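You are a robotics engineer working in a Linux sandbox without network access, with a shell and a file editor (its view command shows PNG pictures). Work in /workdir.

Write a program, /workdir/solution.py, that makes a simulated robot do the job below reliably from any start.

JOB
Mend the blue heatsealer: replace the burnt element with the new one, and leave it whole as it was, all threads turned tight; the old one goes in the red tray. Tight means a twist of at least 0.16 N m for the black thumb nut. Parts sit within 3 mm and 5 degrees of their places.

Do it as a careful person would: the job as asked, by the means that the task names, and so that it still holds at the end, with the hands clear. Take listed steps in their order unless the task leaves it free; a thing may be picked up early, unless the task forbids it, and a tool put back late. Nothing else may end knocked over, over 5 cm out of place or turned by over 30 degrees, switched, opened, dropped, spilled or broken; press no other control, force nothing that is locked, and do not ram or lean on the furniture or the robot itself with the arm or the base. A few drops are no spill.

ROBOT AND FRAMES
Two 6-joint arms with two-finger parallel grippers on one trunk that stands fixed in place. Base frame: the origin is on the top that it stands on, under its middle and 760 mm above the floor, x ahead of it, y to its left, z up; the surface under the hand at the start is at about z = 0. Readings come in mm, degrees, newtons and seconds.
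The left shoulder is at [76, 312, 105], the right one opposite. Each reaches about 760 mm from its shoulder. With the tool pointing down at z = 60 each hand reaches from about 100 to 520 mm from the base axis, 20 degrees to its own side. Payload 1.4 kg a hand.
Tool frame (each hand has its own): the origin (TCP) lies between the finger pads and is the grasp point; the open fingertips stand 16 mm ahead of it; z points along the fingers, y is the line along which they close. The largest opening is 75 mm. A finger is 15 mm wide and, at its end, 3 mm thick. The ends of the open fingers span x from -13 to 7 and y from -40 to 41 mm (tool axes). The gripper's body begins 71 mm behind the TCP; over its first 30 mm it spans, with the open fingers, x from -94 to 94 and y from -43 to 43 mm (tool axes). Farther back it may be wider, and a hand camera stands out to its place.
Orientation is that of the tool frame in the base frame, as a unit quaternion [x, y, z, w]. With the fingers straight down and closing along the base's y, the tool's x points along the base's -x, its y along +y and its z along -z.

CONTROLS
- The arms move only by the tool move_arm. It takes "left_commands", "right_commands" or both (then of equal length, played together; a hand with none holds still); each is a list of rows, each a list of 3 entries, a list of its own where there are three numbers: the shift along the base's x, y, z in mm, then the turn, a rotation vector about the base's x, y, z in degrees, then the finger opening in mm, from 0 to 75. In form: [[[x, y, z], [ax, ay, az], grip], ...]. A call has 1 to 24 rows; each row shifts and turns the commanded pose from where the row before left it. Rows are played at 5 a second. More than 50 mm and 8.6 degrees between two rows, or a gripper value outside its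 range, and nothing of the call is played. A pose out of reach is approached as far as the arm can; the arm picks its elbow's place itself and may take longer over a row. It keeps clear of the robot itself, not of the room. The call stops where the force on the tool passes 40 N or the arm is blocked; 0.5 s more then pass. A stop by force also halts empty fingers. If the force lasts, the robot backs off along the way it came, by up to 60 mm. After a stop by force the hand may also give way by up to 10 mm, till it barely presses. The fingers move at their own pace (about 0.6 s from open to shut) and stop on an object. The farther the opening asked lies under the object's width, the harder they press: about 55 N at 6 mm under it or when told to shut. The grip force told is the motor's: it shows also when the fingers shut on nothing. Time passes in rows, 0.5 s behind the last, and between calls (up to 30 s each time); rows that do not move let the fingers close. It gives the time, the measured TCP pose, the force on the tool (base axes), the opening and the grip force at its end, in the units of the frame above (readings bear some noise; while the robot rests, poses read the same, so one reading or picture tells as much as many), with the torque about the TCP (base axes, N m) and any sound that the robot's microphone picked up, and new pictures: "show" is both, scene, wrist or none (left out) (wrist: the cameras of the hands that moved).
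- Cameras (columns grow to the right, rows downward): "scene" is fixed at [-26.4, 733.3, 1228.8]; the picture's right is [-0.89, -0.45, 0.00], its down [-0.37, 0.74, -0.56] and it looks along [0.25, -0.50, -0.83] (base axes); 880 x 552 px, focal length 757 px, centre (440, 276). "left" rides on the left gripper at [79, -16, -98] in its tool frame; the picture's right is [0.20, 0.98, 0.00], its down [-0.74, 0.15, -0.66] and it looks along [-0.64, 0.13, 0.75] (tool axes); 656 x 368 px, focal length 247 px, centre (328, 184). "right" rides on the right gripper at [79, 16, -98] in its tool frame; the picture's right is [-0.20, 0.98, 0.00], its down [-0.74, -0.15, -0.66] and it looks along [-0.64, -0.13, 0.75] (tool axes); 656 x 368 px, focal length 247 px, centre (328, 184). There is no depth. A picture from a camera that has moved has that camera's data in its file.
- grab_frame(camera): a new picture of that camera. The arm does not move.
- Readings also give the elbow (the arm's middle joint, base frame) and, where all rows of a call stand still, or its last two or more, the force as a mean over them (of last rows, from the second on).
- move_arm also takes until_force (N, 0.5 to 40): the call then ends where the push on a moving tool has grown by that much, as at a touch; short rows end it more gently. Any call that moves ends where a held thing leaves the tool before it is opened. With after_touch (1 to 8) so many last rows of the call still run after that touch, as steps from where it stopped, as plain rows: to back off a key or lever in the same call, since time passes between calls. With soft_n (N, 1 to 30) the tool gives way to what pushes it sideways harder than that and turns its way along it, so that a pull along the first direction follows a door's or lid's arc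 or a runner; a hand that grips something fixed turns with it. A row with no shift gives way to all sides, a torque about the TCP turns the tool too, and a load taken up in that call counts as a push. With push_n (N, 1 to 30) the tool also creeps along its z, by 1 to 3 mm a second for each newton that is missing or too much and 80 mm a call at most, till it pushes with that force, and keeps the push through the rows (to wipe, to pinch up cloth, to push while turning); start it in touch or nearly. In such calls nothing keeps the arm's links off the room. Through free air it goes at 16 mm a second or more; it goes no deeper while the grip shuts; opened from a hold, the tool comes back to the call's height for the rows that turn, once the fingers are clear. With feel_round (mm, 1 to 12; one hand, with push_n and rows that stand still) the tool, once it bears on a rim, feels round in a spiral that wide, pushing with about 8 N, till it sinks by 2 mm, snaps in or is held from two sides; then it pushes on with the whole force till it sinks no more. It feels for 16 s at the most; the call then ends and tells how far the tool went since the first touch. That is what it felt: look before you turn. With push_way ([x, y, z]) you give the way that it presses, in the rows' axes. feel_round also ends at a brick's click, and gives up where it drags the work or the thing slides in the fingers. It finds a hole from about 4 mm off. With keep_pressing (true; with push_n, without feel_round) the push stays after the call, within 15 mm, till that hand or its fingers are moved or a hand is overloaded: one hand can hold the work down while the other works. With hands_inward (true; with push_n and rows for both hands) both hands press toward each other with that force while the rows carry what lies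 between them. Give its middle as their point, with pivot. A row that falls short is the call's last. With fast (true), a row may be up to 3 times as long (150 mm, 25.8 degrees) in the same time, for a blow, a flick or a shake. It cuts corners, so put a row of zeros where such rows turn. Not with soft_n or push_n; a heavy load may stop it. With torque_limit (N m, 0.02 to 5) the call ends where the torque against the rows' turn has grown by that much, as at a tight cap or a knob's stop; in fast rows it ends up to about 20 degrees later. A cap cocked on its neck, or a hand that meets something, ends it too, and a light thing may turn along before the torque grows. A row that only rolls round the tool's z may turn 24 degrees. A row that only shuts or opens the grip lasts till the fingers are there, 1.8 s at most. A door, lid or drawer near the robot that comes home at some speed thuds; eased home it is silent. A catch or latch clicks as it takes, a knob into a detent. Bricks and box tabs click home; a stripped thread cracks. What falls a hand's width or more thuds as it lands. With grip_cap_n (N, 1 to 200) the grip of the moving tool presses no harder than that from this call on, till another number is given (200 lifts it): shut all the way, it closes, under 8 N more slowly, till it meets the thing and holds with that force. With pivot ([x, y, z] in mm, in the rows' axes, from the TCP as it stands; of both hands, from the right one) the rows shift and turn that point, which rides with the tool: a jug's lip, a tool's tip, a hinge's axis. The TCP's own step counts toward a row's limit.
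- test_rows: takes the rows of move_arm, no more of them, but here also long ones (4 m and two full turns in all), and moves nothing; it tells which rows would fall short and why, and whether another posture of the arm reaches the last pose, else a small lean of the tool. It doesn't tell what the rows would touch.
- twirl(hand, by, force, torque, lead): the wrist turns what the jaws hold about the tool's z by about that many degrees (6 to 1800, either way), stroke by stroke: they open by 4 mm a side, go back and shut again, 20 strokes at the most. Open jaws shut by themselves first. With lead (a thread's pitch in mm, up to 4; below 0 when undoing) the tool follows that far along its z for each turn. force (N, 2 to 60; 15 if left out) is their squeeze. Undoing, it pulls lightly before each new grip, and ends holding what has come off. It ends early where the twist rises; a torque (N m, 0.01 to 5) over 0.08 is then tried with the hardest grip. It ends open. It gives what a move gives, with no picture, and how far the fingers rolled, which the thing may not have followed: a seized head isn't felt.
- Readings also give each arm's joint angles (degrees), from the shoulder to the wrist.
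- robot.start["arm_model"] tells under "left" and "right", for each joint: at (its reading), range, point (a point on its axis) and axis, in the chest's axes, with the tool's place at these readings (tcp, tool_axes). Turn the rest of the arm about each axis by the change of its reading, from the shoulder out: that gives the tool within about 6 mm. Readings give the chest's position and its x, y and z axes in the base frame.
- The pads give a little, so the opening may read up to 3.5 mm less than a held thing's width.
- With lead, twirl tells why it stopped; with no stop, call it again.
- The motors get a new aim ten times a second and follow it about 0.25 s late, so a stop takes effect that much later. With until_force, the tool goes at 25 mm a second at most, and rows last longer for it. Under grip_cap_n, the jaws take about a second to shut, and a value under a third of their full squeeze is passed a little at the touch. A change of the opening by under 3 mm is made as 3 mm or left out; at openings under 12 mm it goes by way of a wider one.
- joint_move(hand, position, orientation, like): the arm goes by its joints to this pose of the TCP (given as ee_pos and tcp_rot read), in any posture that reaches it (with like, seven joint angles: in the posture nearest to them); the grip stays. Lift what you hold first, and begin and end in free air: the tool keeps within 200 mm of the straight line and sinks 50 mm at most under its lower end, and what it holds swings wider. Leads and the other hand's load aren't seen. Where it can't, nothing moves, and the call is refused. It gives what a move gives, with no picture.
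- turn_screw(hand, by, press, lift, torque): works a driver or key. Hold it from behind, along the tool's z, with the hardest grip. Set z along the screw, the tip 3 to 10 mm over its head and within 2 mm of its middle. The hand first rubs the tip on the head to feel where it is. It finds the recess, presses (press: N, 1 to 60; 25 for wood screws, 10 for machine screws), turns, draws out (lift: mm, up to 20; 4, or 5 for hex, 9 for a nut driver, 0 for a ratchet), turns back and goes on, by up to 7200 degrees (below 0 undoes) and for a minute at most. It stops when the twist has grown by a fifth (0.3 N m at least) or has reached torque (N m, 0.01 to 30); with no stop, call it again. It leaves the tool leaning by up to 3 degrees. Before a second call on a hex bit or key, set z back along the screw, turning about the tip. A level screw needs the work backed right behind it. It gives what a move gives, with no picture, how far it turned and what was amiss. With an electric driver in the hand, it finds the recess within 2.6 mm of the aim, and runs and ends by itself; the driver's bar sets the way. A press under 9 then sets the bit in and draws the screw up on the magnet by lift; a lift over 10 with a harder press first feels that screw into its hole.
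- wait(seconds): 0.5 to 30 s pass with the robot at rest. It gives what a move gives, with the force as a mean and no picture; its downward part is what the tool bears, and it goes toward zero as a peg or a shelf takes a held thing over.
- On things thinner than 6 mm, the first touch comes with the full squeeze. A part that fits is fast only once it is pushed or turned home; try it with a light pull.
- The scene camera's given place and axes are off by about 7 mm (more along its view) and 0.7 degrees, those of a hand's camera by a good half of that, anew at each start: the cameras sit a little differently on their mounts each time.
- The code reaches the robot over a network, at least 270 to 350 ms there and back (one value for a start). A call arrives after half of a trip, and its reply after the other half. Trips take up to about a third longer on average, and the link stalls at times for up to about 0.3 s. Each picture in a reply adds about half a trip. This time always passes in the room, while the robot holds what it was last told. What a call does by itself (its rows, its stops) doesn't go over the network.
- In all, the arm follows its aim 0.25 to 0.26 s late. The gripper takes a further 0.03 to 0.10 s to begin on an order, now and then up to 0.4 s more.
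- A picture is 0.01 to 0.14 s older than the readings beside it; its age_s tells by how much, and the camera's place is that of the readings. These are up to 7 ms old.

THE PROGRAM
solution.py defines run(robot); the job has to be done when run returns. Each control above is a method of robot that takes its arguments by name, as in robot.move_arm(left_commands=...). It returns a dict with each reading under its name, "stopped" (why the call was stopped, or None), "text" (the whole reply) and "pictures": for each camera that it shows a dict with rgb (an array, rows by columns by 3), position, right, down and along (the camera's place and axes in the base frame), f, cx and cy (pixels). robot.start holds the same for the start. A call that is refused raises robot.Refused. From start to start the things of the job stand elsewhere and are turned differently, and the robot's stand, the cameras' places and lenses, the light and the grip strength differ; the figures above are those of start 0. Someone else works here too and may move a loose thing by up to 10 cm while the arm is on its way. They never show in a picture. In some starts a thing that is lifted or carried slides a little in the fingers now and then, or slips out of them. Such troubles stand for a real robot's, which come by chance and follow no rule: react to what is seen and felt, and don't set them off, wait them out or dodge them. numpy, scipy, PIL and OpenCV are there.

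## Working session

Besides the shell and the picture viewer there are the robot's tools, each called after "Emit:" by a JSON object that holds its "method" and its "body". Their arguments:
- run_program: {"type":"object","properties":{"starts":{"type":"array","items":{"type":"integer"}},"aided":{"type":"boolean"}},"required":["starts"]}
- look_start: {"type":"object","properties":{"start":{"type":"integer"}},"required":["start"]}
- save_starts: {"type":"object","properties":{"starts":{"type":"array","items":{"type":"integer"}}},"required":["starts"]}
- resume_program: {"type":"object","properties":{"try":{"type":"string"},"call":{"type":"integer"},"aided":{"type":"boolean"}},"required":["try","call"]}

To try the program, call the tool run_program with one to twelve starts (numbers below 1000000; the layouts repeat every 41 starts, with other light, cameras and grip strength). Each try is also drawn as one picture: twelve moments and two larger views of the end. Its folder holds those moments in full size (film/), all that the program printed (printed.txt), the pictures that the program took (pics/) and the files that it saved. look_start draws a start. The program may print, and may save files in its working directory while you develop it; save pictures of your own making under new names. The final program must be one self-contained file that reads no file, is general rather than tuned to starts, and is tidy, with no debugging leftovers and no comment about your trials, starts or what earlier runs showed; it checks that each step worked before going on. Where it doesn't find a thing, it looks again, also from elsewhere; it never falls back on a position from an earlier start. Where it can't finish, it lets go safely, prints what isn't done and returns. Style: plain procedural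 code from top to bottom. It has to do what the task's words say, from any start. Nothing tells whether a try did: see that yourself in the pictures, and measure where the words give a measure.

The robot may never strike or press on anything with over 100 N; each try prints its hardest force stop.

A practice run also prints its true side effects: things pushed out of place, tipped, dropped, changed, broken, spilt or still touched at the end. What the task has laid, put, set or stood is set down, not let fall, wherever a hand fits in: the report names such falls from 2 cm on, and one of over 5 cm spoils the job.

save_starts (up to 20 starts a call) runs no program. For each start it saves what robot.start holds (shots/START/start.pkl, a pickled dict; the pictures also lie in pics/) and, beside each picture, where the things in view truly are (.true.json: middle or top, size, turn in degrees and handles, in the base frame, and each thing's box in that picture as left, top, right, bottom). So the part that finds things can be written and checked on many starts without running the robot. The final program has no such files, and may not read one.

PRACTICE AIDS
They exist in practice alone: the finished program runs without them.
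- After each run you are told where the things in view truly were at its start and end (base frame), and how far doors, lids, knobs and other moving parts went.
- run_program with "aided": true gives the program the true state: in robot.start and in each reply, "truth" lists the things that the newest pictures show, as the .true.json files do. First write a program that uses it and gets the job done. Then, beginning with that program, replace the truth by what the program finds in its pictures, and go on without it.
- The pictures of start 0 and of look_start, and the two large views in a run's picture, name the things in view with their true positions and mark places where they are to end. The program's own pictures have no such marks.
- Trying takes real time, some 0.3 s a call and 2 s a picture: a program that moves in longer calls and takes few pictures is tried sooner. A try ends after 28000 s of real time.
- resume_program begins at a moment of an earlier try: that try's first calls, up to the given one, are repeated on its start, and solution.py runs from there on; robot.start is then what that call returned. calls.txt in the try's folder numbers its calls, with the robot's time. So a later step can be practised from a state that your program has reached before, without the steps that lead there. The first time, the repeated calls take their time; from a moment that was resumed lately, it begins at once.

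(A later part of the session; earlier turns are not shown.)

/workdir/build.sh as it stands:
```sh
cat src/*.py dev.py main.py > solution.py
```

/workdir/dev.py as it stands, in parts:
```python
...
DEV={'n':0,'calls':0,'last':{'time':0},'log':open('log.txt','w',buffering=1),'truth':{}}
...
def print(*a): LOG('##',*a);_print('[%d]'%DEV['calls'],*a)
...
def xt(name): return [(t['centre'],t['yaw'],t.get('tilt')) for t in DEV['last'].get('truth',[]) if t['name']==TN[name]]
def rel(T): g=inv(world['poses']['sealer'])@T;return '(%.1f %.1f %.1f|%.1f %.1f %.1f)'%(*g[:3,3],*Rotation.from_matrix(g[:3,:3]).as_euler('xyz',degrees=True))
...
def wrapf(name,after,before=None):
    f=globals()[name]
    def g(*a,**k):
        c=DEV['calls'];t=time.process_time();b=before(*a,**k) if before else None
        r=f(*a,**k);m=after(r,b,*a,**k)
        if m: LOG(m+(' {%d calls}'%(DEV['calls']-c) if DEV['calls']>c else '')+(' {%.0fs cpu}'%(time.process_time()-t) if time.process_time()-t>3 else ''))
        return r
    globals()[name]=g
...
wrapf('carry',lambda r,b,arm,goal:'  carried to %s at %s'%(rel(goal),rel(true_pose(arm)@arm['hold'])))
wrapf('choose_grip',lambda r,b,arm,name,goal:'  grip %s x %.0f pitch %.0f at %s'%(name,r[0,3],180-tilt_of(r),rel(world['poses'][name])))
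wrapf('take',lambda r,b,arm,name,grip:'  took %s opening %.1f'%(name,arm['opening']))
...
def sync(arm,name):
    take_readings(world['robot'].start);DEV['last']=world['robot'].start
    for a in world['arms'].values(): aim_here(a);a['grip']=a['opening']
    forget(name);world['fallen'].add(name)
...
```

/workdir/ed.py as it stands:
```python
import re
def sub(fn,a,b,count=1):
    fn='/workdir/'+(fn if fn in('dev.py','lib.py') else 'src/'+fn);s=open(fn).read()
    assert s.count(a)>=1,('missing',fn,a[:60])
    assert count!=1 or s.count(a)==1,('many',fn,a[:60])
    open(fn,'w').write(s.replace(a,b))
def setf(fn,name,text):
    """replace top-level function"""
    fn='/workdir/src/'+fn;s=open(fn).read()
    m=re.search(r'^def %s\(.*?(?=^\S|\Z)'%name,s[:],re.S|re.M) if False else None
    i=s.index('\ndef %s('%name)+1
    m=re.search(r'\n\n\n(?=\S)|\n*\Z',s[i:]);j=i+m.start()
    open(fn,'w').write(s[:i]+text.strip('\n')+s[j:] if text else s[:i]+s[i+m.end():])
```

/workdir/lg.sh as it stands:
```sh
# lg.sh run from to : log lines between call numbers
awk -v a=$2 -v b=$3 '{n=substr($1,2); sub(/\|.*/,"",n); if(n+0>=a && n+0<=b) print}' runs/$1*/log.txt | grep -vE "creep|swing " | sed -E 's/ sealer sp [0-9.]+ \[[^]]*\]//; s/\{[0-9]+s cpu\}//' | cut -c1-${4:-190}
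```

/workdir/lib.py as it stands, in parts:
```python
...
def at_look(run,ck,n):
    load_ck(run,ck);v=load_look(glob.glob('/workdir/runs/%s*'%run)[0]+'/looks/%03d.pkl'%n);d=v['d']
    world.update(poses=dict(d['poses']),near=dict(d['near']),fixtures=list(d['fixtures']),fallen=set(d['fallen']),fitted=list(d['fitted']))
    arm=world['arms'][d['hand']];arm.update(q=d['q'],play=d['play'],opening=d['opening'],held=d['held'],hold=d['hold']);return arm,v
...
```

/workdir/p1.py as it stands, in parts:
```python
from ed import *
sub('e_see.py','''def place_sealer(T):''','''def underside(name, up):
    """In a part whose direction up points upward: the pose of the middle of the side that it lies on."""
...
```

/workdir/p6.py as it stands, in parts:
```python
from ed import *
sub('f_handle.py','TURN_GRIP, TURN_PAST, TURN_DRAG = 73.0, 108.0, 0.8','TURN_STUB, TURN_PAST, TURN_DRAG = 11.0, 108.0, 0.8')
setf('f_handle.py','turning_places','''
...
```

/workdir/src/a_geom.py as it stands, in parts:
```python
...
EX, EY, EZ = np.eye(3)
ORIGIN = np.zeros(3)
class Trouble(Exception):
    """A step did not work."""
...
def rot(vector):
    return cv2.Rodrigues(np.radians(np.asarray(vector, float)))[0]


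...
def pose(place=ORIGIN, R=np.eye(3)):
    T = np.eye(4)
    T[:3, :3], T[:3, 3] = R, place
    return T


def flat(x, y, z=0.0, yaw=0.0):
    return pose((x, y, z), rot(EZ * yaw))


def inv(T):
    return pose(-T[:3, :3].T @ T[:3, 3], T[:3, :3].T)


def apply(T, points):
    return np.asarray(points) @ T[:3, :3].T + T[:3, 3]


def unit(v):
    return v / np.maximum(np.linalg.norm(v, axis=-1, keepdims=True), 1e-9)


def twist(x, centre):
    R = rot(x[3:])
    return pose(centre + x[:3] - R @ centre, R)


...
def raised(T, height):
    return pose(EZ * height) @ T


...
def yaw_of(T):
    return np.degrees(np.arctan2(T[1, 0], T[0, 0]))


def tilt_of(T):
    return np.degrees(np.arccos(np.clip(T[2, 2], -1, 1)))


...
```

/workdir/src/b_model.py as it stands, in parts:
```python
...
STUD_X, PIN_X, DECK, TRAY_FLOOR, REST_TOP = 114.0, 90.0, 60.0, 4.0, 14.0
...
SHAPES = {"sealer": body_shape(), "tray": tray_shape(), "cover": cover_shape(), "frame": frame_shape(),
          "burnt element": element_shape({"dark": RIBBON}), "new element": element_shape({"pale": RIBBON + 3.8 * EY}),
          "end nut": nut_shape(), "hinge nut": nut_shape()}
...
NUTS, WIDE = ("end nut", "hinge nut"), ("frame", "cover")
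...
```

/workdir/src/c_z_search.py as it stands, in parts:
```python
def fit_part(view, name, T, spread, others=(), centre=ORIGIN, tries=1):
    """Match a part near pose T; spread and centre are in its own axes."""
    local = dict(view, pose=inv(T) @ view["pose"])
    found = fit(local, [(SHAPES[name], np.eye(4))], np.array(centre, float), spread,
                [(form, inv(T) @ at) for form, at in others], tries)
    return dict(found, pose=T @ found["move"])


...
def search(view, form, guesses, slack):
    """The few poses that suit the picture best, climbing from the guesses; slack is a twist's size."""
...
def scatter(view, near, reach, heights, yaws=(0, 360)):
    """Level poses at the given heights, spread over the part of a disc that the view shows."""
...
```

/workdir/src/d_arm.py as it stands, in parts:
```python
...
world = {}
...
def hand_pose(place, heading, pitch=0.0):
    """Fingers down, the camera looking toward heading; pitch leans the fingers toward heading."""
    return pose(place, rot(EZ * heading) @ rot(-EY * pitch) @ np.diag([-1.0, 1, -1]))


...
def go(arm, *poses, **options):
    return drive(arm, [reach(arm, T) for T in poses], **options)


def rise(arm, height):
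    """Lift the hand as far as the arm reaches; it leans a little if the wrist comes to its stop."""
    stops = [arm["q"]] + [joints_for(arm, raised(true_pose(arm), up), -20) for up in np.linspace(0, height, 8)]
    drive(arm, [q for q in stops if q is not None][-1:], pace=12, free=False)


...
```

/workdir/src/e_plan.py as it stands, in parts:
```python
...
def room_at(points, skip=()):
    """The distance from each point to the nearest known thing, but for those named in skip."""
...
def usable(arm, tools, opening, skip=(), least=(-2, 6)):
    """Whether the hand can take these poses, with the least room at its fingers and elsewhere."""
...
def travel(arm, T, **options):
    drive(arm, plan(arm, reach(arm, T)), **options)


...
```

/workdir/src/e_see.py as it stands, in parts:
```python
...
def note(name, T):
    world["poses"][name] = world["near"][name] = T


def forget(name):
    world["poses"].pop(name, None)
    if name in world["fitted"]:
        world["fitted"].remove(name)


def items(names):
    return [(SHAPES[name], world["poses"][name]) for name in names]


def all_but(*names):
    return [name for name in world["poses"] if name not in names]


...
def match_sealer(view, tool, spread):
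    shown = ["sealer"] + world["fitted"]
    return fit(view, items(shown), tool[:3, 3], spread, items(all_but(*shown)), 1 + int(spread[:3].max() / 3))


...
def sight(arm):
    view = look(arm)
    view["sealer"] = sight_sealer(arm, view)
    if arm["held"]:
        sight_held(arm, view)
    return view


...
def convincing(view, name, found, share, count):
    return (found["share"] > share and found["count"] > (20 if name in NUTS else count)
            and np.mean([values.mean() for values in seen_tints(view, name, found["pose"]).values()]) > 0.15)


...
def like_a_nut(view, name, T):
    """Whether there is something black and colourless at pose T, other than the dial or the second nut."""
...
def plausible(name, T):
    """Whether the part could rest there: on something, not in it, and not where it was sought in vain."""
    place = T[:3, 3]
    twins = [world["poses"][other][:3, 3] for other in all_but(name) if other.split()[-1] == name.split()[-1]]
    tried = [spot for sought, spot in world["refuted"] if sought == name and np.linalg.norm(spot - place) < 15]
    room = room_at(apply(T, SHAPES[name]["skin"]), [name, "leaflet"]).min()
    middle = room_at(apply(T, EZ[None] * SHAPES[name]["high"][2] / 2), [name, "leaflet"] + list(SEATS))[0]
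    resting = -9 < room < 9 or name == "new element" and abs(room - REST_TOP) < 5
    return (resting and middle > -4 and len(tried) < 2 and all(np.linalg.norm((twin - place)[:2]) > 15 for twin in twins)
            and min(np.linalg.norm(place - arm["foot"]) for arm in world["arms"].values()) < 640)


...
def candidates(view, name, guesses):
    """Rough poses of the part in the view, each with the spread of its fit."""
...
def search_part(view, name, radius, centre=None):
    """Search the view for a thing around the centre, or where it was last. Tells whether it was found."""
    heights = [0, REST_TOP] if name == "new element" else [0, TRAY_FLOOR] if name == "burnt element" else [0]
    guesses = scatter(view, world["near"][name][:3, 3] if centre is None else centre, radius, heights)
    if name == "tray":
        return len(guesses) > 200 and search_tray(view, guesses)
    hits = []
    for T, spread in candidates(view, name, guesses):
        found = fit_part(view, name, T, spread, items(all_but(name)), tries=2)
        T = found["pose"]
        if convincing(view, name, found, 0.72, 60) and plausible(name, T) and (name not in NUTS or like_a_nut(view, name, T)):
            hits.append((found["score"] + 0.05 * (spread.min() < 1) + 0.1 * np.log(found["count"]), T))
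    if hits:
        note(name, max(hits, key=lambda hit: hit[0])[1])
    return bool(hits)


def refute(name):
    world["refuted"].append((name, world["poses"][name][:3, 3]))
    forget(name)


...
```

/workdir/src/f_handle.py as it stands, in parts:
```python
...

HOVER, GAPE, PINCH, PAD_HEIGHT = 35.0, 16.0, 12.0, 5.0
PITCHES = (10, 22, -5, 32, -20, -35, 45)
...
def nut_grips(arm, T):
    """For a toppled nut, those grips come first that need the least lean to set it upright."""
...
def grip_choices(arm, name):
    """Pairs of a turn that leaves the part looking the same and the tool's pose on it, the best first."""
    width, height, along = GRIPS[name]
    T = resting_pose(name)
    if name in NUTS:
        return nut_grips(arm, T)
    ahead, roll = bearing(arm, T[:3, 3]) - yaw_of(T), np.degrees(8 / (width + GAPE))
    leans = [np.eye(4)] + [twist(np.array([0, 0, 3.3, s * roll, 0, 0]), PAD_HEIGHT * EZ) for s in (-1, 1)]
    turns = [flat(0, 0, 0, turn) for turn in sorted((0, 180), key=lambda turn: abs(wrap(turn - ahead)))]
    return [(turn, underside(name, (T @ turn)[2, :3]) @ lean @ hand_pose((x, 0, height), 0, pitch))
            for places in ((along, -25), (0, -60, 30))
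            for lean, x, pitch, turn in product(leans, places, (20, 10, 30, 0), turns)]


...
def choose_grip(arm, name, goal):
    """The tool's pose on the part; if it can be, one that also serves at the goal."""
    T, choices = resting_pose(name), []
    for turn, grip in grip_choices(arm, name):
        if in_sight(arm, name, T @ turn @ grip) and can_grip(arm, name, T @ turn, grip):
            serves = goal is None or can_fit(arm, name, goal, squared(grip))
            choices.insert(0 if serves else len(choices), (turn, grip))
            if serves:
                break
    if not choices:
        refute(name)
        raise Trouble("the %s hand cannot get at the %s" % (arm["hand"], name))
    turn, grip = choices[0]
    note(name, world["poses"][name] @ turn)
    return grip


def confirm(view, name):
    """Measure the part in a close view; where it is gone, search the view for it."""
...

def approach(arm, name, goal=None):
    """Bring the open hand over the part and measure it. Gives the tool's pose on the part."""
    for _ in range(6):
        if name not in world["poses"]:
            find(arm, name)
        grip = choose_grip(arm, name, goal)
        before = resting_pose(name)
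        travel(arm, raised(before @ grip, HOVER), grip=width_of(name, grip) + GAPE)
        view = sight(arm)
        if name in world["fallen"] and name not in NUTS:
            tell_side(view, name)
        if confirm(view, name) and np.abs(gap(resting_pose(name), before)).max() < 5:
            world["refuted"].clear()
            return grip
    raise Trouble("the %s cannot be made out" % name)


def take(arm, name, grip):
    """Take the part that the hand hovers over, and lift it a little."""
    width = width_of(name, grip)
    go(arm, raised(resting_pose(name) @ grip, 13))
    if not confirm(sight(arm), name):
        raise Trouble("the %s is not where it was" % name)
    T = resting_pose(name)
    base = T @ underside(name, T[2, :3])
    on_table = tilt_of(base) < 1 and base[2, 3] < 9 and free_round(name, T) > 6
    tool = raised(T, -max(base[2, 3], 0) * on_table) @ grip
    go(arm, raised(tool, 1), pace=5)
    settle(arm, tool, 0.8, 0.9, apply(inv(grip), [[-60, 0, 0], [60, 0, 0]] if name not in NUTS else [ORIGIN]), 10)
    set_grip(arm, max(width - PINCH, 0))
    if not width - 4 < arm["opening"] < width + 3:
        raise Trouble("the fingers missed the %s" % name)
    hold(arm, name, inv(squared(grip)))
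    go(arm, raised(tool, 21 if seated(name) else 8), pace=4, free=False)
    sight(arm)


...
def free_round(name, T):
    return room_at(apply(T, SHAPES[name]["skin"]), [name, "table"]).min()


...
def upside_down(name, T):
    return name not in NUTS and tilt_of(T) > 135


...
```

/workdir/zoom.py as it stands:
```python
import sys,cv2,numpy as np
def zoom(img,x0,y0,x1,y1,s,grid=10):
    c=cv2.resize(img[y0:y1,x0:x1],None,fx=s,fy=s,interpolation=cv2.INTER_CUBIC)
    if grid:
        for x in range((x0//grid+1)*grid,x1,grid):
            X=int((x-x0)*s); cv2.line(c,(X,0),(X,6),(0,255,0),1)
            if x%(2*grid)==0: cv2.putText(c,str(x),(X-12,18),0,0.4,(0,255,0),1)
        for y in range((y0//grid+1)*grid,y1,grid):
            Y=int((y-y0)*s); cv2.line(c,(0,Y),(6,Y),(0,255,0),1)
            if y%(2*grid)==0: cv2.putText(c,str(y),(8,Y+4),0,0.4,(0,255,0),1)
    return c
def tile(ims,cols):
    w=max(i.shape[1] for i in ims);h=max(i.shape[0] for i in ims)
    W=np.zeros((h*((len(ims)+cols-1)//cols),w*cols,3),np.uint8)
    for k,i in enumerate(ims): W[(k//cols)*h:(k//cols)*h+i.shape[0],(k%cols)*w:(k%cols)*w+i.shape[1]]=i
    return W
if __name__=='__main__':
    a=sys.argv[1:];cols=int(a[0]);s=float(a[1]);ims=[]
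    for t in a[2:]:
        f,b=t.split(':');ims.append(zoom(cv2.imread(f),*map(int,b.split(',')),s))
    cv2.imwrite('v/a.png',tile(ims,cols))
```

View /workdir/v/a.png

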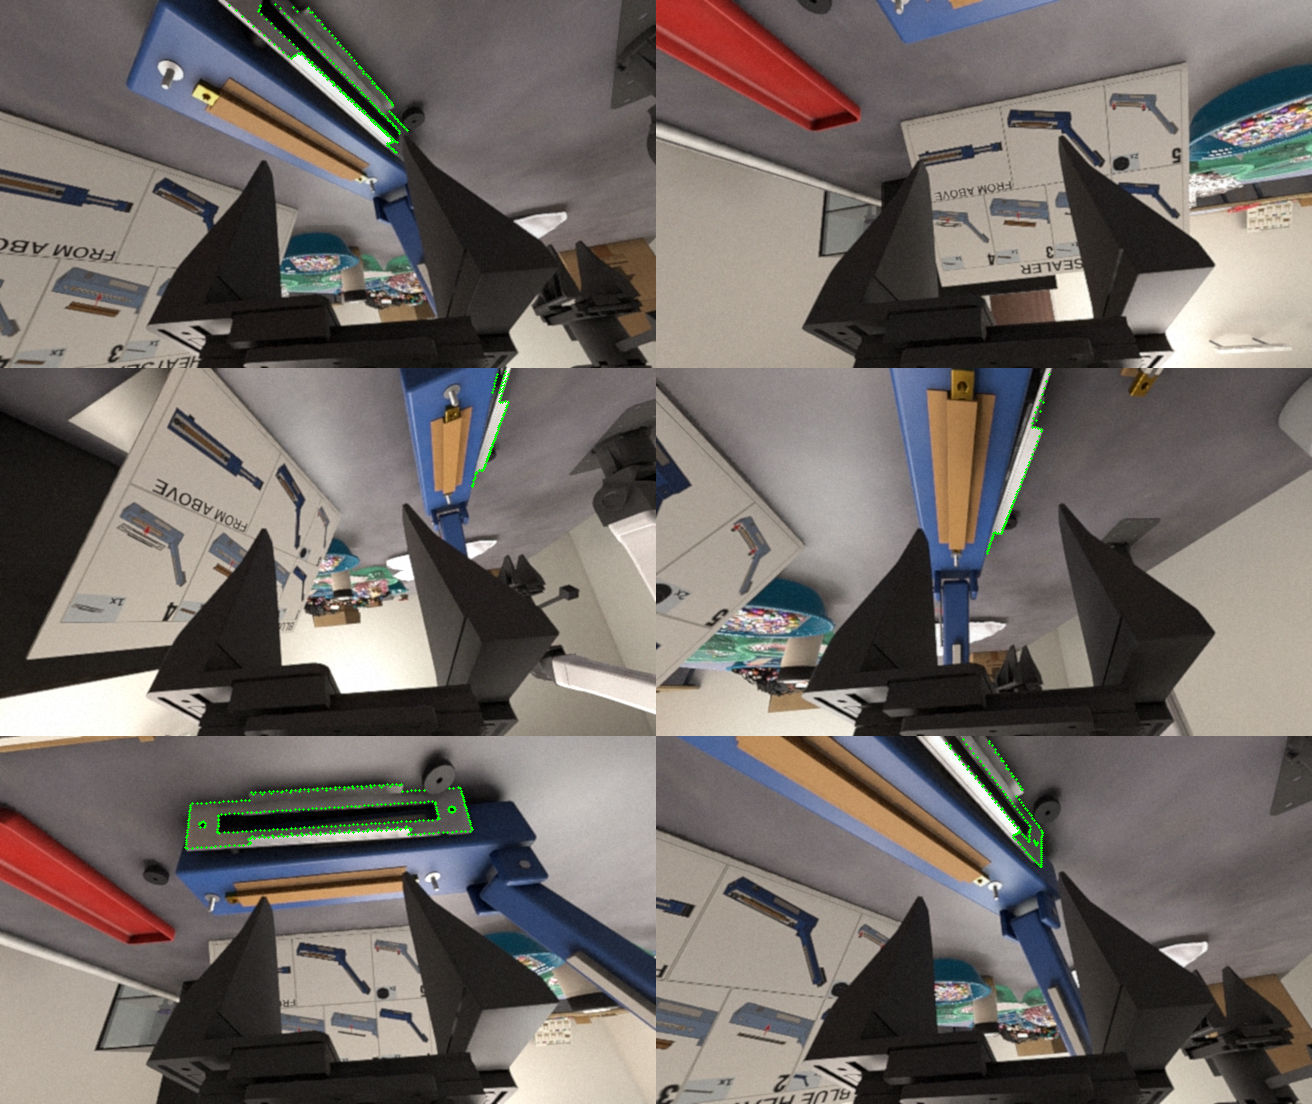

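```bash
cd /workdir; cat > t64.py <<'E'
from lib import *
import time,re
TN={'frame':'clamp frame','cover':'brown element cover'}
jobs=[]
for run in sorted(glob.glob('runs/0[2-9]*')):
    if not os.path.exists(run+'/log.txt') or not glob.glob(run+'/ck_*.pkl'): continue
    n=None;k=0
    for l in open(run+'/log.txt'):
        m=re.search(r'look (\d+) sealer',l)
        if m: n=int(m[1])
        m=re.search(r'SEARCH (frame|cover) ',l)
        if m and k<7 and os.path.exists(run+'/looks/%03d.pkl'%n): jobs.append((run[5:],n,m[1]));k+=1
jobs=sorted(set(jobs));print(len(jobs))
for run,n,name in jobs[int(sys.argv[1])::2]:
    ck=sorted(glob.glob('runs/%s/ck_*.pkl'%run))[-1].split('ck_')[1][:-4]
    try: arm,v=at_look(run,ck,n)
    except Exception as e: print(run,n,e);continue
    d=v['d'];tool=v['pose']@inv(d['mount'])
    f=match_sealer(v,tool,np.array([5,5,5,1.5,1.5,1.5]))
    if f['share']>0.68: v['pose']=inv(f['move'])@v['pose']
    world['poses'].pop(name,None);world['fallen'].add(name);world['refuted']=[]
    tr=[t for t in d['truth'] or [] if t['name']==TN[name]];se=[t for t in d['truth'] or [] if t['name']=='blue heatsealer']
    if not tr or not se: continue
    S=flat(se[0]['centre'][0]+6,se[0]['centre'][1]-116,0,90);c=apply(world['poses']['sealer']@inv(S),tr[0]['centre'])
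    t=time.process_time()
    g=scatter(v,world['near'][name][:3,3],200,[0]);out=[]
    for T,sp in candidates(v,name,g):
        f=fit_part(v,name,T,sp,items(all_but(name)),tries=2);T=f['pose']
        if convincing(v,name,f,0.72,60) and plausible(name,T):
            ok=np.linalg.norm(apply(T,EZ*5)-c)<12 and abs(tilt_of(T)-tr[0]['tilt'])<12
            out.append((float(round(f['score']+0.05*(sp.min()<1)+0.1*np.log(f['count']),2)),'OK' if ok else 'XX',float(round(f['share'],2)),f['count'],round(tilt_of(T))))
    out.sort(reverse=True)
    print(run,n,name,tr[0]['tilt'],[o for o in out if o[1]=='OK'][:1],[o for o in out if o[1]=='XX'][:2],'WRONG' if out and out[0][1]=='XX' else '',flush=True)
E
export OMP_NUM_THREADS=1; (timeout 570 python t64.py 0 > o1.txt 2>&1 &  timeout 570 python t64.py 1 > o2.txt 2>&1; wait); sort o1.txt o2.txt | sed "s/'//g" | cut -c1-150
```

```text
021_start5 62 frame 0 [(1.56, OK, 0.97, 264, 0)] [(1.43, XX, 0.87, 238, 179), (1.42, XX, 0.89, 248, 179)] 
021_start5 63 frame 0 [(1.57, OK, 0.97, 294, 0)] [(1.35, XX, 0.78, 288, 180), (1.3, XX, 0.74, 253, 180)] 
033_start12 61 frame 0 [(1.56, OK, 0.96, 293, 0)] [(1.34, XX, 0.81, 249, 179), (1.33, XX, 0.81, 248, 179)] 
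033_start17 28 frame 0 [] [] 
033_start17 29 frame 0 [(1.51, OK, 0.98, 267, 0)] [(1.24, XX, 0.74, 237, 1), (1.08, XX, 0.77, 71, 42)] 
033_start17 30 frame 0 [] [] 
033_start19 63 frame 0 [(1.56, OK, 1.0, 243, 0)] [(1.43, XX, 0.93, 248, 180)] 
037_start131 62 frame 0 [(1.58, OK, 0.99, 278, 0)] [(1.45, XX, 0.92, 259, 179), (1.29, XX, 0.74, 210, 180)] 
037_start134 35 cover 180 [(1.52, OK, 1.0, 182, 179)] [(1.14, XX, 0.8, 74, 62), (1.12, XX, 0.85, 79, 63)] 
037_start134 36 cover 180 [(1.42, OK, 0.97, 122, 180)] [] 
037_start134 37 cover 180 [(1.31, OK, 0.82, 131, 180)] [(1.37, XX, 0.96, 81, 45), (1.37, XX, 0.95, 80, 43)] WRONG
037_start134 38 cover 180 [(1.51, OK, 0.99, 182, 179)] [(1.12, XX, 0.73, 75, 110), (1.1, XX, 0.72, 71, 124)] 
037_start134 39 cover 180 [(1.4, OK, 0.99, 80, 180)] [] 
037_start134 40 cover 180 [] [] 
037_start134 41 cover 180 [(1.38, OK, 0.85, 150, 179)] [] 
037_start38 62 frame 0 [(1.55, OK, 0.95, 264, 1)] [(1.26, XX, 0.73, 216, 180)] 
037_start38 63 frame 0 [(1.59, OK, 0.97, 324, 0)] [(1.4, XX, 0.85, 375, 180)] 
038_start134 32 cover 180 [(1.43, OK, 1.0, 93, 180)] [] 
038_start134 33 cover 180 [(1.36, OK, 0.86, 132, 180)] [(1.4, XX, 0.98, 82, 43), (1.38, XX, 0.98, 82, 45)] WRONG
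038_start134 59 cover 180 [(1.41, OK, 0.92, 168, 180)] [] 
038_start134 60 cover 180 [(1.3, OK, 0.85, 135, 180)] [(1.27, XX, 0.86, 72, 48), (1.23, XX, 0.83, 70, 42)] 
041_start39 107 cover 180 [(1.42, OK, 0.97, 159, 180)] [(1.24, XX, 0.9, 61, 47), (1.22, XX, 0.86, 68, 45)] 
041_start39 108 cover 180 [(1.31, OK, 0.86, 132, 180)] [(1.37, XX, 0.96, 81, 43), (1.33, XX, 0.92, 77, 42)] WRONG
041_start39 113 cover 0 [(1.34, OK, 0.95, 188, 1)] [(1.26, XX, 0.87, 181, 6), (1.12, XX, 0.74, 107, 179)] 
041_start39 114 cover 0 [(1.36, OK, 0.92, 172, 0)] [(1.29, XX, 0.89, 75, 54)] 
041_start39 132 frame 180 [(1.45, OK, 0.88, 211, 180)] [] 
041_start39 133 frame 180 [(1.38, OK, 0.78, 316, 180)] [] 
045_start216 64 frame 0 [(1.54, OK, 0.95, 251, 0)] [(1.41, XX, 0.87, 233, 179), (1.35, XX, 0.81, 208, 179)] 
045_start216 65 frame 0 [(1.59, OK, 0.97, 332, 0)] [(1.43, XX, 0.86, 397, 180), (1.43, XX, 0.86, 396, 180)] 
047_start218 35 cover 0 [(1.44, OK, 0.97, 201, 0)] [(1.2, XX, 0.77, 166, 7), (1.11, XX, 0.73, 126, 180)] 
047_start218 36 cover 0 [(1.46, OK, 1.0, 203, 0)] [(1.22, XX, 0.82, 69, 73), (1.16, XX, 0.77, 65, 71)] 
047_start218 77 frame 4 [(1.51, OK, 0.97, 268, 3)] [] 
047_start218 78 frame 4 [(1.55, OK, 0.98, 340, 4)] [] 
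047_start221 30 frame 5 [] [] 
047_start221 31 frame 5 [(1.46, OK, 0.93, 255, 4)] [(1.15, XX, 0.82, 77, 59)] 
047_start221 32 frame 5 [] [] 
047_start221 42 cover 0 [(1.35, OK, 0.97, 169, 0)] [] 
047_start221 43 cover 0 [(1.41, OK, 0.98, 199, 0)] [(1.17, XX, 0.81, 68, 66), (1.1, XX, 0.75, 63, 59)] 
047_start221 68 cover 15 [] [] 
047_start221 69 cover 15 [(1.43, OK, 0.97, 192, 16)] [] 
047_start223 69 frame 0 [(1.56, OK, 0.97, 280, 0)] [(1.28, XX, 0.74, 229, 179), (1.08, XX, 0.73, 70, 29)] 
047_start223 70 frame 0 [(1.59, OK, 0.97, 335, 0)] [] 
047_start227 33 cover 180 [(1.42, OK, 1.0, 104, 179)] [] 
047_start227 34 cover 180 [(1.43, OK, 0.95, 130, 179)] [] 
047_start229 28 frame 180 [(1.36, OK, 0.78, 211, 180)] [(1.14, XX, 0.83, 65, 35)] 
047_start229 29 frame 180 [(1.4, OK, 0.78, 352, 180)] [(1.17, XX, 0.8, 71, 58)] 
047_start229 39 cover 0 [(1.42, OK, 0.94, 198, 1)] [(1.32, XX, 0.88, 186, 7), (1.18, XX, 0.83, 74, 114)] 
047_start229 40 cover 0 [(1.37, OK, 0.88, 164, 1)] [(1.32, XX, 0.94, 82, 141), (1.27, XX, 0.89, 75, 141)] 
047_start229 71 cover 17 [] [] 
047_start229 72 cover 17 [] [] 
047_start230 28 frame 180 [(1.42, OK, 0.84, 222, 180)] [] 
047_start230 29 frame 180 [(1.46, OK, 0.85, 345, 180)] [(1.22, XX, 0.83, 70, 57)] 
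047_start232 29 frame 0 [(1.54, OK, 0.94, 261, 1)] [(1.33, XX, 0.78, 232, 180), (1.31, XX, 0.77, 229, 180)] 
047_start232 30 frame 0 [(1.6, OK, 0.98, 339, 0)] [(1.35, XX, 0.81, 359, 180)] 
047_start234 30 frame 77 [] [(1.16, XX, 0.83, 88, 30), (1.09, XX, 0.79, 69, 32)] WRONG
047_start234 31 frame 77 [] [(1.2, XX, 0.9, 70, 35), (1.13, XX, 0.83, 61, 35)] WRONG
047_start234 32 frame 77 [] [(1.17, XX, 0.85, 74, 59), (1.14, XX, 0.81, 75, 59)] WRONG
047_start234 33 frame 77 [] [] 
047_start234 34 frame 77 [] [] 
047_start234 35 frame 77 [] [] 
047_start234 36 frame 77 [] [] 
61
61
```

```bash
cd /workdir; grep -E "grip (frame|cover|new element|burnt element) x" runs/0[2-4]*/log.txt | grep -vE "pitch (20|10|30|0|160|170|150|180) " | cut -c1-150 | awk -F: '{c[$1]++; if(c[$1]<=3) print}'; grep -c "cannot get at" runs/0[2-4]*/log.txt | grep -v ":0"
```

```text
runs/021_start7/log.txt:[443|775]   grip new element x 0 pitch 16 at (-109.4 270.5 1.4|-32.7 3.0 -29.7)
runs/037_start134/log.txt:[510|1514]   grip cover x -45 pitch 24 at (-165.2 147.6 8.8|20.7 -1.4 1.2)
runs/044_start39/log.txt:[259|554]   grip new element x -45 pitch 90 at (-168.4 161.8 5.5|-90.3 -0.0 0.2)
runs/044_start39/log.txt:[265|578]   grip new element x -45 pitch 90 at (-168.7 162.8 6.7|-90.1 0.1 0.0)
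runs/044_start39/log.txt:[341|973]   grip new element x -45 pitch 90 at (-183.4 172.5 20.3|90.2 -0.2 0.2)
runs/047_start223/log.txt:[328|684]   grip frame x -50 pitch 21 at (47.1 85.8 -0.1|0.2 0.0 -0.4)
runs/047_start227/log.txt:[197|444]   grip cover x -45 pitch 156 at (21.5 113.7 10.8|-177.9 -0.6 -12.0)
runs/047_start227/log.txt:[206|458]   grip cover x -45 pitch 156 at (22.2 113.1 10.2|-179.9 0.1 -11.9)
runs/047_start227/log.txt:[216|473]   grip cover x -45 pitch 156 at (23.6 117.3 10.5|-179.9 0.2 -14.6)
runs/047_start229/log.txt:[249|508]   grip cover x -45 pitch 24 at (25.9 67.3 -0.0|-0.0 -0.0 -2.9)
runs/047_start229/log.txt:[251|517]   grip cover x -45 pitch 24 at (26.2 66.9 -1.0|0.4 -0.1 -3.0)
runs/024_start22/log.txt:8
runs/029_start22/log.txt:3
runs/030_start4/log.txt:7
runs/030_start6/log.txt:2
runs/037_start134/log.txt:1
```

```bash
cd /workdir; sh lg.sh 047_start229 240 275 | grep -v "look " | head -30; echo;  sh lg.sh 047_start223 320 345 | grep -v "look "| head -20
```

```text
[240|488]     held cover 0.91 n89 (0.8 -1.9 84.1|-0.6 -0.6 0.2) slid [-1.3 -0.4  0.6  0.3  0.   0.2] [([402.0, 88.0, 89.0], -90.0, 1)]
[240|488]   took cover opening 16.6 {16 calls}
[241|492] ## INJECT drop cover 9/13 (27.3 66.8 72.4|-0.2 -0.2 0.3)
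[243|494] ## trouble: the cover slipped out of the fingers
[247|500]     SEARCH cover (26.1 66.7 -1.0|0.7 0.2 -3.0) [([333.0, 114.0, 5.0], -93.0, 0)] 
[249|508]     SEARCH cover (25.9 67.3 -0.0|0.0 0.0 177.1) [([333.0, 114.0, 5.0], -93.0, 0)] 
[249|508]   grip cover x -45 pitch 24 at (25.9 67.3 -0.0|-0.0 -0.0 -2.9)
[251|517]     side cover (26.1 67.0 -0.9|0.3 -0.1 -3.0)
[251|517]     check cover True 0.95 n156 (26.2 66.9 -1.0|0.4 -0.1 -3.0) [([333.0, 114.0, 5.0], -93.0, 0)]
[251|517]   grip cover x -45 pitch 24 at (26.2 66.9 -1.0|0.4 -0.1 -3.0)
[253|520]     side cover (26.2 66.9 -1.0|0.3 -0.2 -3.0)
[253|520]     check cover True 0.89 n151 (26.3 66.9 -1.0|0.3 -0.2 -3.0) [([333.0, 114.0, 5.0], -93.0, 0)]
[255|522]     check cover True 0.97 n168 (26.5 67.0 -0.7|0.4 -0.1 -3.1) [([333.0, 114.0, 5.0], -93.0, 0)]
[267|537]     held cover 0.56 n65 (25.3 66.7 3.3|-13.6 0.4 -3.2) slid [0. 0. 0. 0. 0. 0.] [([332.0, 113.0, 8.0], -93.0, 1)]
[267|537]   took cover opening 16.5 {14 calls}
[268|541]   carried to (40.0 100.0 0.0|0.0 0.0 0.0) at (39.7 100.7 12.7|-0.3 0.1 -0.2) {1 calls}
[269|542]     held cover 0.48 n62 (39.9 100.5 12.7|-0.2 -0.0 -0.2) slid [0. 0. 0. 0. 0. 0.] [([300.0, 127.0, 18.0], -90.0, 14)]
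[274|550]     check cover True 1.00 n184 (38.6 100.0 -0.2|0.5 0.1 -0.0) [([300.0, 127.0, 5.0], -90.0, 0)]
[274|550]   released {3 calls}
[274|550] ===== put the burnt element in the tray
[274|550]   grip burnt element x -45 pitch 20 at (0.0 0.0 60.0|0.0 0.0 0.0)
[274|550]   plan 4

[321|664]     held frame 0.94 n251 (93.8 167.4 7.2|0.1 0.3 -0.7) slid [ 0.4 -0.3  0.7 -0.2  0.   0.3] [([183.0, 82.0, 13.0], -91.0, 0)]
[321|664]   took frame opening 47.2 {9 calls}
[322|669] ## INJECT drop frame 10/20 (47.7 87.2 64.0|0.0 0.4 -0.4)
[324|671] ## trouble: the frame slipped out of the fingers
[326|674]     SEARCH frame (46.9 85.8 0.0|0.7 -0.0 179.5) [([264.0, 35.0, 6.0], -90.0, 0)] 
[328|684]     SEARCH frame (47.1 85.8 -0.1|0.2 0.0 -0.4) [([264.0, 35.0, 6.0], -90.0, 0)] 
[328|684]   grip frame x -50 pitch 21 at (47.1 85.8 -0.1|0.2 0.0 -0.4)
[330|695]     side frame (46.9 85.6 -0.3|0.4 -0.1 -0.6)
[330|695]     check frame True 0.99 n266 (46.9 85.6 -0.4|0.5 -0.1 -0.6) [([264.0, 35.0, 6.0], -90.0, 0)]
[332|698]     check frame True 0.99 n284 (46.6 85.6 -0.5|0.5 0.0 -0.6) [([264.0, 35.0, 6.0], -90.0, 0)]
[336|704]     held frame 0.78 n216 (45.9 86.4 5.6|-5.9 0.5 -0.1) slid [ 1.1 -0.2  0.2  1.   0.   0.2] [([263.0, 34.0, 13.0], -90.0, 0)]
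[336|704]   took frame opening 47.5 {6 calls}
[337|710]   carried to (0.0 0.0 83.5|0.0 0.0 0.0) at (-1.3 -0.4 89.6|0.1 0.5 -0.3) {1 calls}
[339|713]     held frame 0.74 n208 (-1.7 0.6 83.4|0.6 -1.0 -0.1) slid [ 0.1  0.   0.1  0.2 -0.   0. ] [([350.0, -14.0, 90.0], -90.0, 7)]
```

```bash
cd /workdir; python - <<'E'
from ed import *
sub('e_see.py','''    resting = -9 < room < 9 or name == "new element" and abs(room - REST_TOP) < 5
''','''    resting = -9 < room < 9 or name == "new element" and abs(room - REST_TOP) < 5
    if name in WIDE and 0.5 < abs(T[2, 1]) < 0.99 and free_round(name, T) > 4:
        return False
''')
sub('e_see.py','''        if convincing(view, name, found, 0.72, 60) and plausible(name, T) and (name not in NUTS or like_a_nut(view, name, T)):
''','''        if (convincing(view, name, found, 0.72, len(SHAPES[name]["edges"]) / 5.5) and plausible(name, T)
                and (name not in NUTS or like_a_nut(view, name, T))):
''')
sub('f_handle.py','''    leans = [np.eye(4)] + [twist(np.array([0, 0, 3.3, s * roll, 0, 0]), PAD_HEIGHT * EZ) for s in (-1, 1)]
''','''    leans = [np.eye(4)] + [twist(np.array([0, 0, 3.3, s * roll, 0, 0]), PAD_HEIGHT * EZ)
                           for s in (-1, 1) if not (name == "cover" and upside_down(name, T))]
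''')
sub('f_handle.py','''        return nut_grips(arm, T)
''','''        return nut_grips(arm, T)
    if name in WIDE and abs(T[2, 1]) > 0.7:
        return []
''')
sub('f_handle.py','''    """The tool's pose on the part; if it can be, one that also serves at the goal."""''','''    """The tool's pose on the part, one that also serves at the goal if it can be. None without room."""''')
sub('f_handle.py','''    if not choices:
        refute(name)
        raise Trouble("the %s hand cannot get at the %s" % (arm["hand"], name))
''','''    if not choices:
        return None
''')
sub('f_handle.py','''def approach(arm, name, goal=None):''','''def dragging_plan(arm, name):
    """The tool's poses that draw a long part sideways, into the open, with the shut fingertips. None without room."""
    T = world["poses"][name]
    skin = apply(T, SHAPES[name]["skin"])
    plumb = skin[skin[:, 2] > skin[:, 2].max() - 6].mean(0) - np.outer(np.arange(-5, 150), EZ)
    tip = np.maximum(plumb[np.argmax(room_at(plumb, all_but(name)) < 2)] - 5 * EZ, (-999, -999, 1))
    side = unit(np.cross(EZ, T[:3, 0]))
    way = max((side, -side), key=lambda way: min(free_round(name, pose(DRAG * way) @ T), 30) - way @ T[:3, 2])
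    for roll, pitch, turn in product((15, 25, 0, 35), (10, 25), (0, 180)):
        tool = pose(tip, rot(roll * np.cross(EZ, way))) @ hand_pose(ORIGIN, yaw_of(T) + turn, pitch) @ pose(-16 * EZ)
        tools = [raised(tool, HOVER), tool, pose(DRAG * way) @ tool]
        if usable(arm, tools, 1, [name], (-3, 6)):
            return tools
    return None


def drag_clear(arm, name):
    """Drag a fallen part off its edge, or away from what keeps the fingers from getting round it."""
    tools = name in world["fallen"] and name not in NUTS and dragging_plan(arm, name)
    if not tools:
        refute(name)
        raise Trouble("the %s hand cannot get at the %s" % (arm["hand"], name))
    travel(arm, tools[0], grip=GAPE)
    tools = confirm(sight(arm), name) and dragging_plan(arm, name)
    if tools:
        go(arm, *tools, pace=6, free=False, grip=0)
        rise(arm, HOVER)
        note(name, tools[2] @ inv(tools[1]) @ world["poses"][name])
        forget(name)


def approach(arm, name, goal=None):''')
sub('f_handle.py','''        grip = choose_grip(arm, name, goal)
        before''','''        grip = choose_grip(arm, name, goal)
        if grip is None:
            drag_clear(arm, name)
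            continue
        before''')
sub('f_handle.py','''HOVER, GAPE, PINCH, PAD_HEIGHT = 35.0, 16.0, 12.0, 5.0''','''HOVER, GAPE, PINCH, PAD_HEIGHT, DRAG = 35.0, 16.0, 12.0, 5.0, 45.0''')
sub('f_handle.py','''        raise Trouble("the fingers missed the %s" % name)''','''        arm["barred"] += [arm["q"]] * (name in world["fallen"])
        raise Trouble("the fingers missed the %s" % name)''')
sub('dev.py','''wrapf('choose_grip',lambda r,b,arm,name,goal:'  grip''','''wrapf('drag_clear',lambda r,b,arm,name:'  DRAGGED %s %s %s'%(name,rel(world['near'][name]),xt(name)))
wrapf('choose_grip',lambda r,b,arm,name,goal:'  no grip' if r is None else '  grip''')
E
cat > t65.py <<'E'
from lib import *
arm,v=at_look('047_start234','end',34)
world['refuted']=[];world['fallen'].add('frame')
T=world['poses']['sealer']@pose((13.3,51.2,22.5),Rotation.from_euler('xyz',(78,0,177.4),degrees=True).as_matrix())
note('frame',T);print(plausible('frame',T),free_round('frame',T),choose_grip(arm,'frame',None))
print([rel(t) for t in dragging_plan(arm,'frame')],[rel(t@pose(16*EZ)) for t in dragging_plan(arm,'frame')])
forget('frame')
for name,lies in (('frame',[(0,0,0,66),(180,0,11.7,66)]),('cover',[(0,0,0,62),(180,0,10,62),(-70,0,19,48)]),('burnt element',[(0,0,0,48),(90,0,6,50)])):
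  for roll,_,z,y in lies:
    T=world['poses']['sealer']@pose((40,y,z),rot(EX*roll));forget('hinge nut');forget('cover');forget(name);note(name,T)
    g=choose_grip(arm,name,None);p=dragging_plan(arm,name)
    print(name,roll,plausible(name,T),None if g is None else rel(T@g),p and [rel(t@pose(16*EZ)) for t in p[1:]]);forget(name)
E
python t65.py; grep checkpoint runs/047_start234/log.txt
```

```text
True 0.45416259765625 None
['(10.7 56.1 94.4|-164.8 9.7 -180.0)', '(10.7 56.1 59.4|-164.8 9.7 -180.0)', '(12.8 101.1 59.4|-164.8 9.7 -180.0)'] ['(13.3 51.9 79.2|-164.8 9.7 -180.0)', '(13.3 51.9 44.2|-164.8 9.7 -180.0)', '(15.4 96.9 44.2|-164.8 9.7 -180.0)']
frame 0 True None ['(40.0 66.0 1.0|-164.8 9.7 -177.4)', '(40.0 111.0 1.0|-164.8 9.7 -177.4)']
frame 180 True None ['(40.0 66.0 1.0|-164.8 9.7 -177.4)', '(40.0 111.0 1.0|-164.8 9.7 -177.4)']
cover 0 True (-5.0 65.6 22.9|-166.1 0.0 -180.0) ['(40.0 62.0 6.0|-164.8 9.7 -177.4)', '(40.0 107.0 6.0|-164.8 9.7 -177.4)']
cover 180 True None ['(40.0 62.0 6.0|-164.8 9.7 -177.4)', '(40.0 107.0 6.0|-164.8 9.7 -177.4)']
cover -70 True None ['(40.0 45.9 31.4|-154.7 9.1 -175.7)', '(40.0 90.9 31.4|-154.7 9.1 -175.7)']
burnt element 0 True None ['(40.0 48.0 4.4|-164.8 9.7 -177.4)', '(40.0 93.0 4.4|-164.8 9.7 -177.4)']
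burnt element 90 True None ['(40.0 46.3 8.9|-154.7 9.1 -175.7)', '(40.0 91.3 8.9|-154.7 9.1 -175.7)']
[0|0] == checkpoint 0 call 0 look 0
[15|34] == checkpoint 1 call 15 look 7
[77|183] == checkpoint 2 call 77 look 15
[154|356] == checkpoint 3 call 154 look 26
[503|1896] == checkpoint end call 503 look 197
```

```bash
cd /workdir; cat > main.py <<'E'
RESUME=('047_start234',3);LAST=3;INJECT={3:('right',lambda a:sync(a,'frame'))}
CAP=3000;DROPS=0
E
sh build.sh; sed -n 160,170p runs/047_start234/calls.txt | cut -c1-150
```

```text
160 373.6 s move_arm
161 374.6 s move_arm
162 375.9 s move_arm
163 377.5 s move_arm
164 378.5 s move_arm
165 382.1 s move_arm
166 383.7 s move_arm
167 384.9 s move_arm
168 386.8 s move_arm
169 387.8 s move_arm
170 395.5 s move_arm
```

Emit:
{"method": "resume_program", "body": {"try": "047_start234", "call": 167, "aided": true}}

```text
start 234: the program ran to its end; ended at 388 s after 1 calls; force stops 0; side effects: none; picture: runs/048_start234/film.png
truly, at the start (base frame, mm): element middle [210.0, -80.0, 18.0], turned -90.0 degrees; brown element cover middle [350.0, 88.0, 65.0], turned -90.0 degrees; clamp frame middle [350.0, 88.0, 68.0], turned -90.0 degrees; black thumb nut middle [350.0, 202.0, 73.0], turned -90.0 degrees; black thumb nut middle [350.0, -26.0, 73.0], turned -90.0 degrees; burnt element middle [350.0, 88.0, 64.0], turned -90.0 degrees; scrap tray top [390.0, -220.0, 4.0], turned 0.0 degrees; red tray middle [390.0, -220.0, 11.0], turned 0.0 degrees; blue heatsealer middle [344.0, 204.0, 167.0], turned -90.0 degrees; leaflet middle [664.0, 61.0, 133.0], turned -92.0 degrees; bead basin middle [726.0, 456.0, 36.0], turned -84.0 degrees; bag of mixed beads middle [726.0, 456.0, 20.0], turned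 90.0 degrees; bag of mixed beads middle [737.0, 474.0, 55.0], turned 140.0 degrees
truly, at the end (base frame, mm): element middle [210.0, -80.0, 18.0], turned -90.0 degrees; brown element cover middle [350.0, 88.0, 65.0], turned -90.0 degrees; clamp frame middle [292.0, 102.0, 25.0], turned -93.0 degrees; black thumb nut middle [277.0, 199.0, 8.0], turned -31.0 degrees; black thumb nut middle [363.0, -110.0, 8.0], turned 25.0 degrees; burnt element middle [350.0, 88.0, 64.0], turned -90.0 degrees; scrap tray top [390.0, -220.0, 4.0], turned 0.0 degrees; blue heatsealer middle [344.0, 203.0, 167.0], turned -90.0 degrees; red tray middle [390.0, -220.0, 11.0], turned 0.0 degrees; leaflet middle [664.0, 61.0, 133.0], turned -92.0 degrees
[155] Traceback (most recent call last):
  File "solution.py", line 2142, in run
    if not persist(step,world['arms'][hand],name): print('NOT DONE',index);break
           ~~~~~~~^^^^^^^^^^^^^^^^^^^^^^^^^^^^^^^
  File "solution.py", line 2204, in persist
    return _persist2(step,arm,name)
  File "solution.py", line 2130, in persist
    if world['busy']!=arm['hand']: rest(world['arms'][world['busy']]);world['busy']=arm['hand']
                                   ~~~~^^^^^^^^^^^^^^^^^^^^^^^^^^^^^^
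  File "solution.py", line 1985, in rest
    travel(arm, hand_pose(arm["foot"] * (1, 1, 0) + rot(EZ * heading) @ (260, 0, 150), heading, 10))
    ~~~~~~^^^^^^^^^^^^^^^^^^^^^^^^^^^^^^^^^^^^^^^^^^^^^^^^^^^^^^^^^^^^^^^^^^^^^^^^^^^^^^^^^^^^^^^^^^
  File "solution.py", line 935, in travel
    drive(arm, plan(arm, reach(arm, T)), **options)
    ~~~~~^^^^^^^^^^^^^^^^^^^^^^^^^^^^^^^^^^^^^^^^^^
  File "solution.py", line 2200, in drive
    return _drive(arm,stops,pace,free,**k)
  File "solution.py", line 750, in drive
    reply = send(arm, lead(arm, stops, arm["command"], pace, min(7.0, pace / 3)), **options)
  File "solution.py", line 2086, in g
    r=f(*a,**k);m=after(r,b,*a,**k)
  File "solution.py", line 717, in send
    raise Trouble("the %s hand fell short" % arm["hand"])
<run_path>.Trouble: the left hand fell short
```

```bash
cd /workdir; mkdir -p runs/x234; cp runs/047_start234/ck_end.pkl runs/x234/ck_3.pkl; cat > main.py <<'E'
def inj(a):
    sync(a,'frame');world['near']['frame']=world['poses']['sealer']@flat(13,25,104);world['refuted'].clear();DEV.update(calls=167,n=29)
RESUME=('x234',3);LAST=3;INJECT={3:('right',inj)}
CAP=3000;DROPS=0
E
sh build.sh
```

```text
(no output)
```

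Emit:
{"method": "resume_program", "body": {"try": "047_start234", "call": 167, "aided": true}}

```text
start 234: the program ran to its end; ended at 637 s after 142 calls; force stops 0; side effects: clamp frame is still touched; picture: runs/049_start234/film.png
truly, at the start (base frame, mm): element middle [210.0, -80.0, 18.0], turned -90.0 degrees; brown element cover middle [350.0, 88.0, 65.0], turned -90.0 degrees; clamp frame middle [350.0, 88.0, 68.0], turned -90.0 degrees; black thumb nut middle [350.0, 202.0, 73.0], turned -90.0 degrees; black thumb nut middle [350.0, -26.0, 73.0], turned -90.0 degrees; burnt element middle [350.0, 88.0, 64.0], turned -90.0 degrees; scrap tray top [390.0, -220.0, 4.0], turned 0.0 degrees; red tray middle [390.0, -220.0, 11.0], turned 0.0 degrees; blue heatsealer middle [344.0, 204.0, 167.0], turned -90.0 degrees; leaflet middle [664.0, 61.0, 133.0], turned -92.0 degrees; bead basin middle [726.0, 456.0, 36.0], turned -84.0 degrees; bag of mixed beads middle [726.0, 456.0, 20.0], turned 90.0 degrees; bag of mixed beads middle [737.0, 474.0, 55.0], turned 140.0 degrees
truly, at the end (base frame, mm): element middle [210.0, -80.0, 18.0], turned -90.0 degrees; brown element cover middle [350.0, 88.0, 65.0], turned -90.0 degrees; clamp frame middle [281.0, 104.0, 9.0], turned -89.0 degrees; black thumb nut middle [273.0, 198.0, 8.0], turned -29.0 degrees; black thumb nut middle [363.0, -110.0, 8.0], turned 25.0 degrees; burnt element middle [350.0, 88.0, 64.0], turned -90.0 degrees; scrap tray top [390.0, -220.0, 4.0], turned 0.0 degrees; blue heatsealer middle [344.0, 203.0, 167.0], turned -90.0 degrees; red tray middle [390.0, -220.0, 11.0], turned 0.0 degrees; leaflet middle [664.0, 61.0, 133.0], turned -92.0 degrees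; filled white mailer middle [377.0, 891.0, 23.0], turned 90.0 degrees
[199] trouble: the fingers missed the frame
[210] trouble: the fingers missed the frame
[227] trouble: the fingers missed the frame
[244] trouble: the fingers missed the frame
[257] trouble: the fingers missed the frame
[275] trouble: the fingers missed the frame
[291] trouble: the fingers missed the frame
[309] trouble: the fingers missed the frame
[309] NOT DONE 3
```

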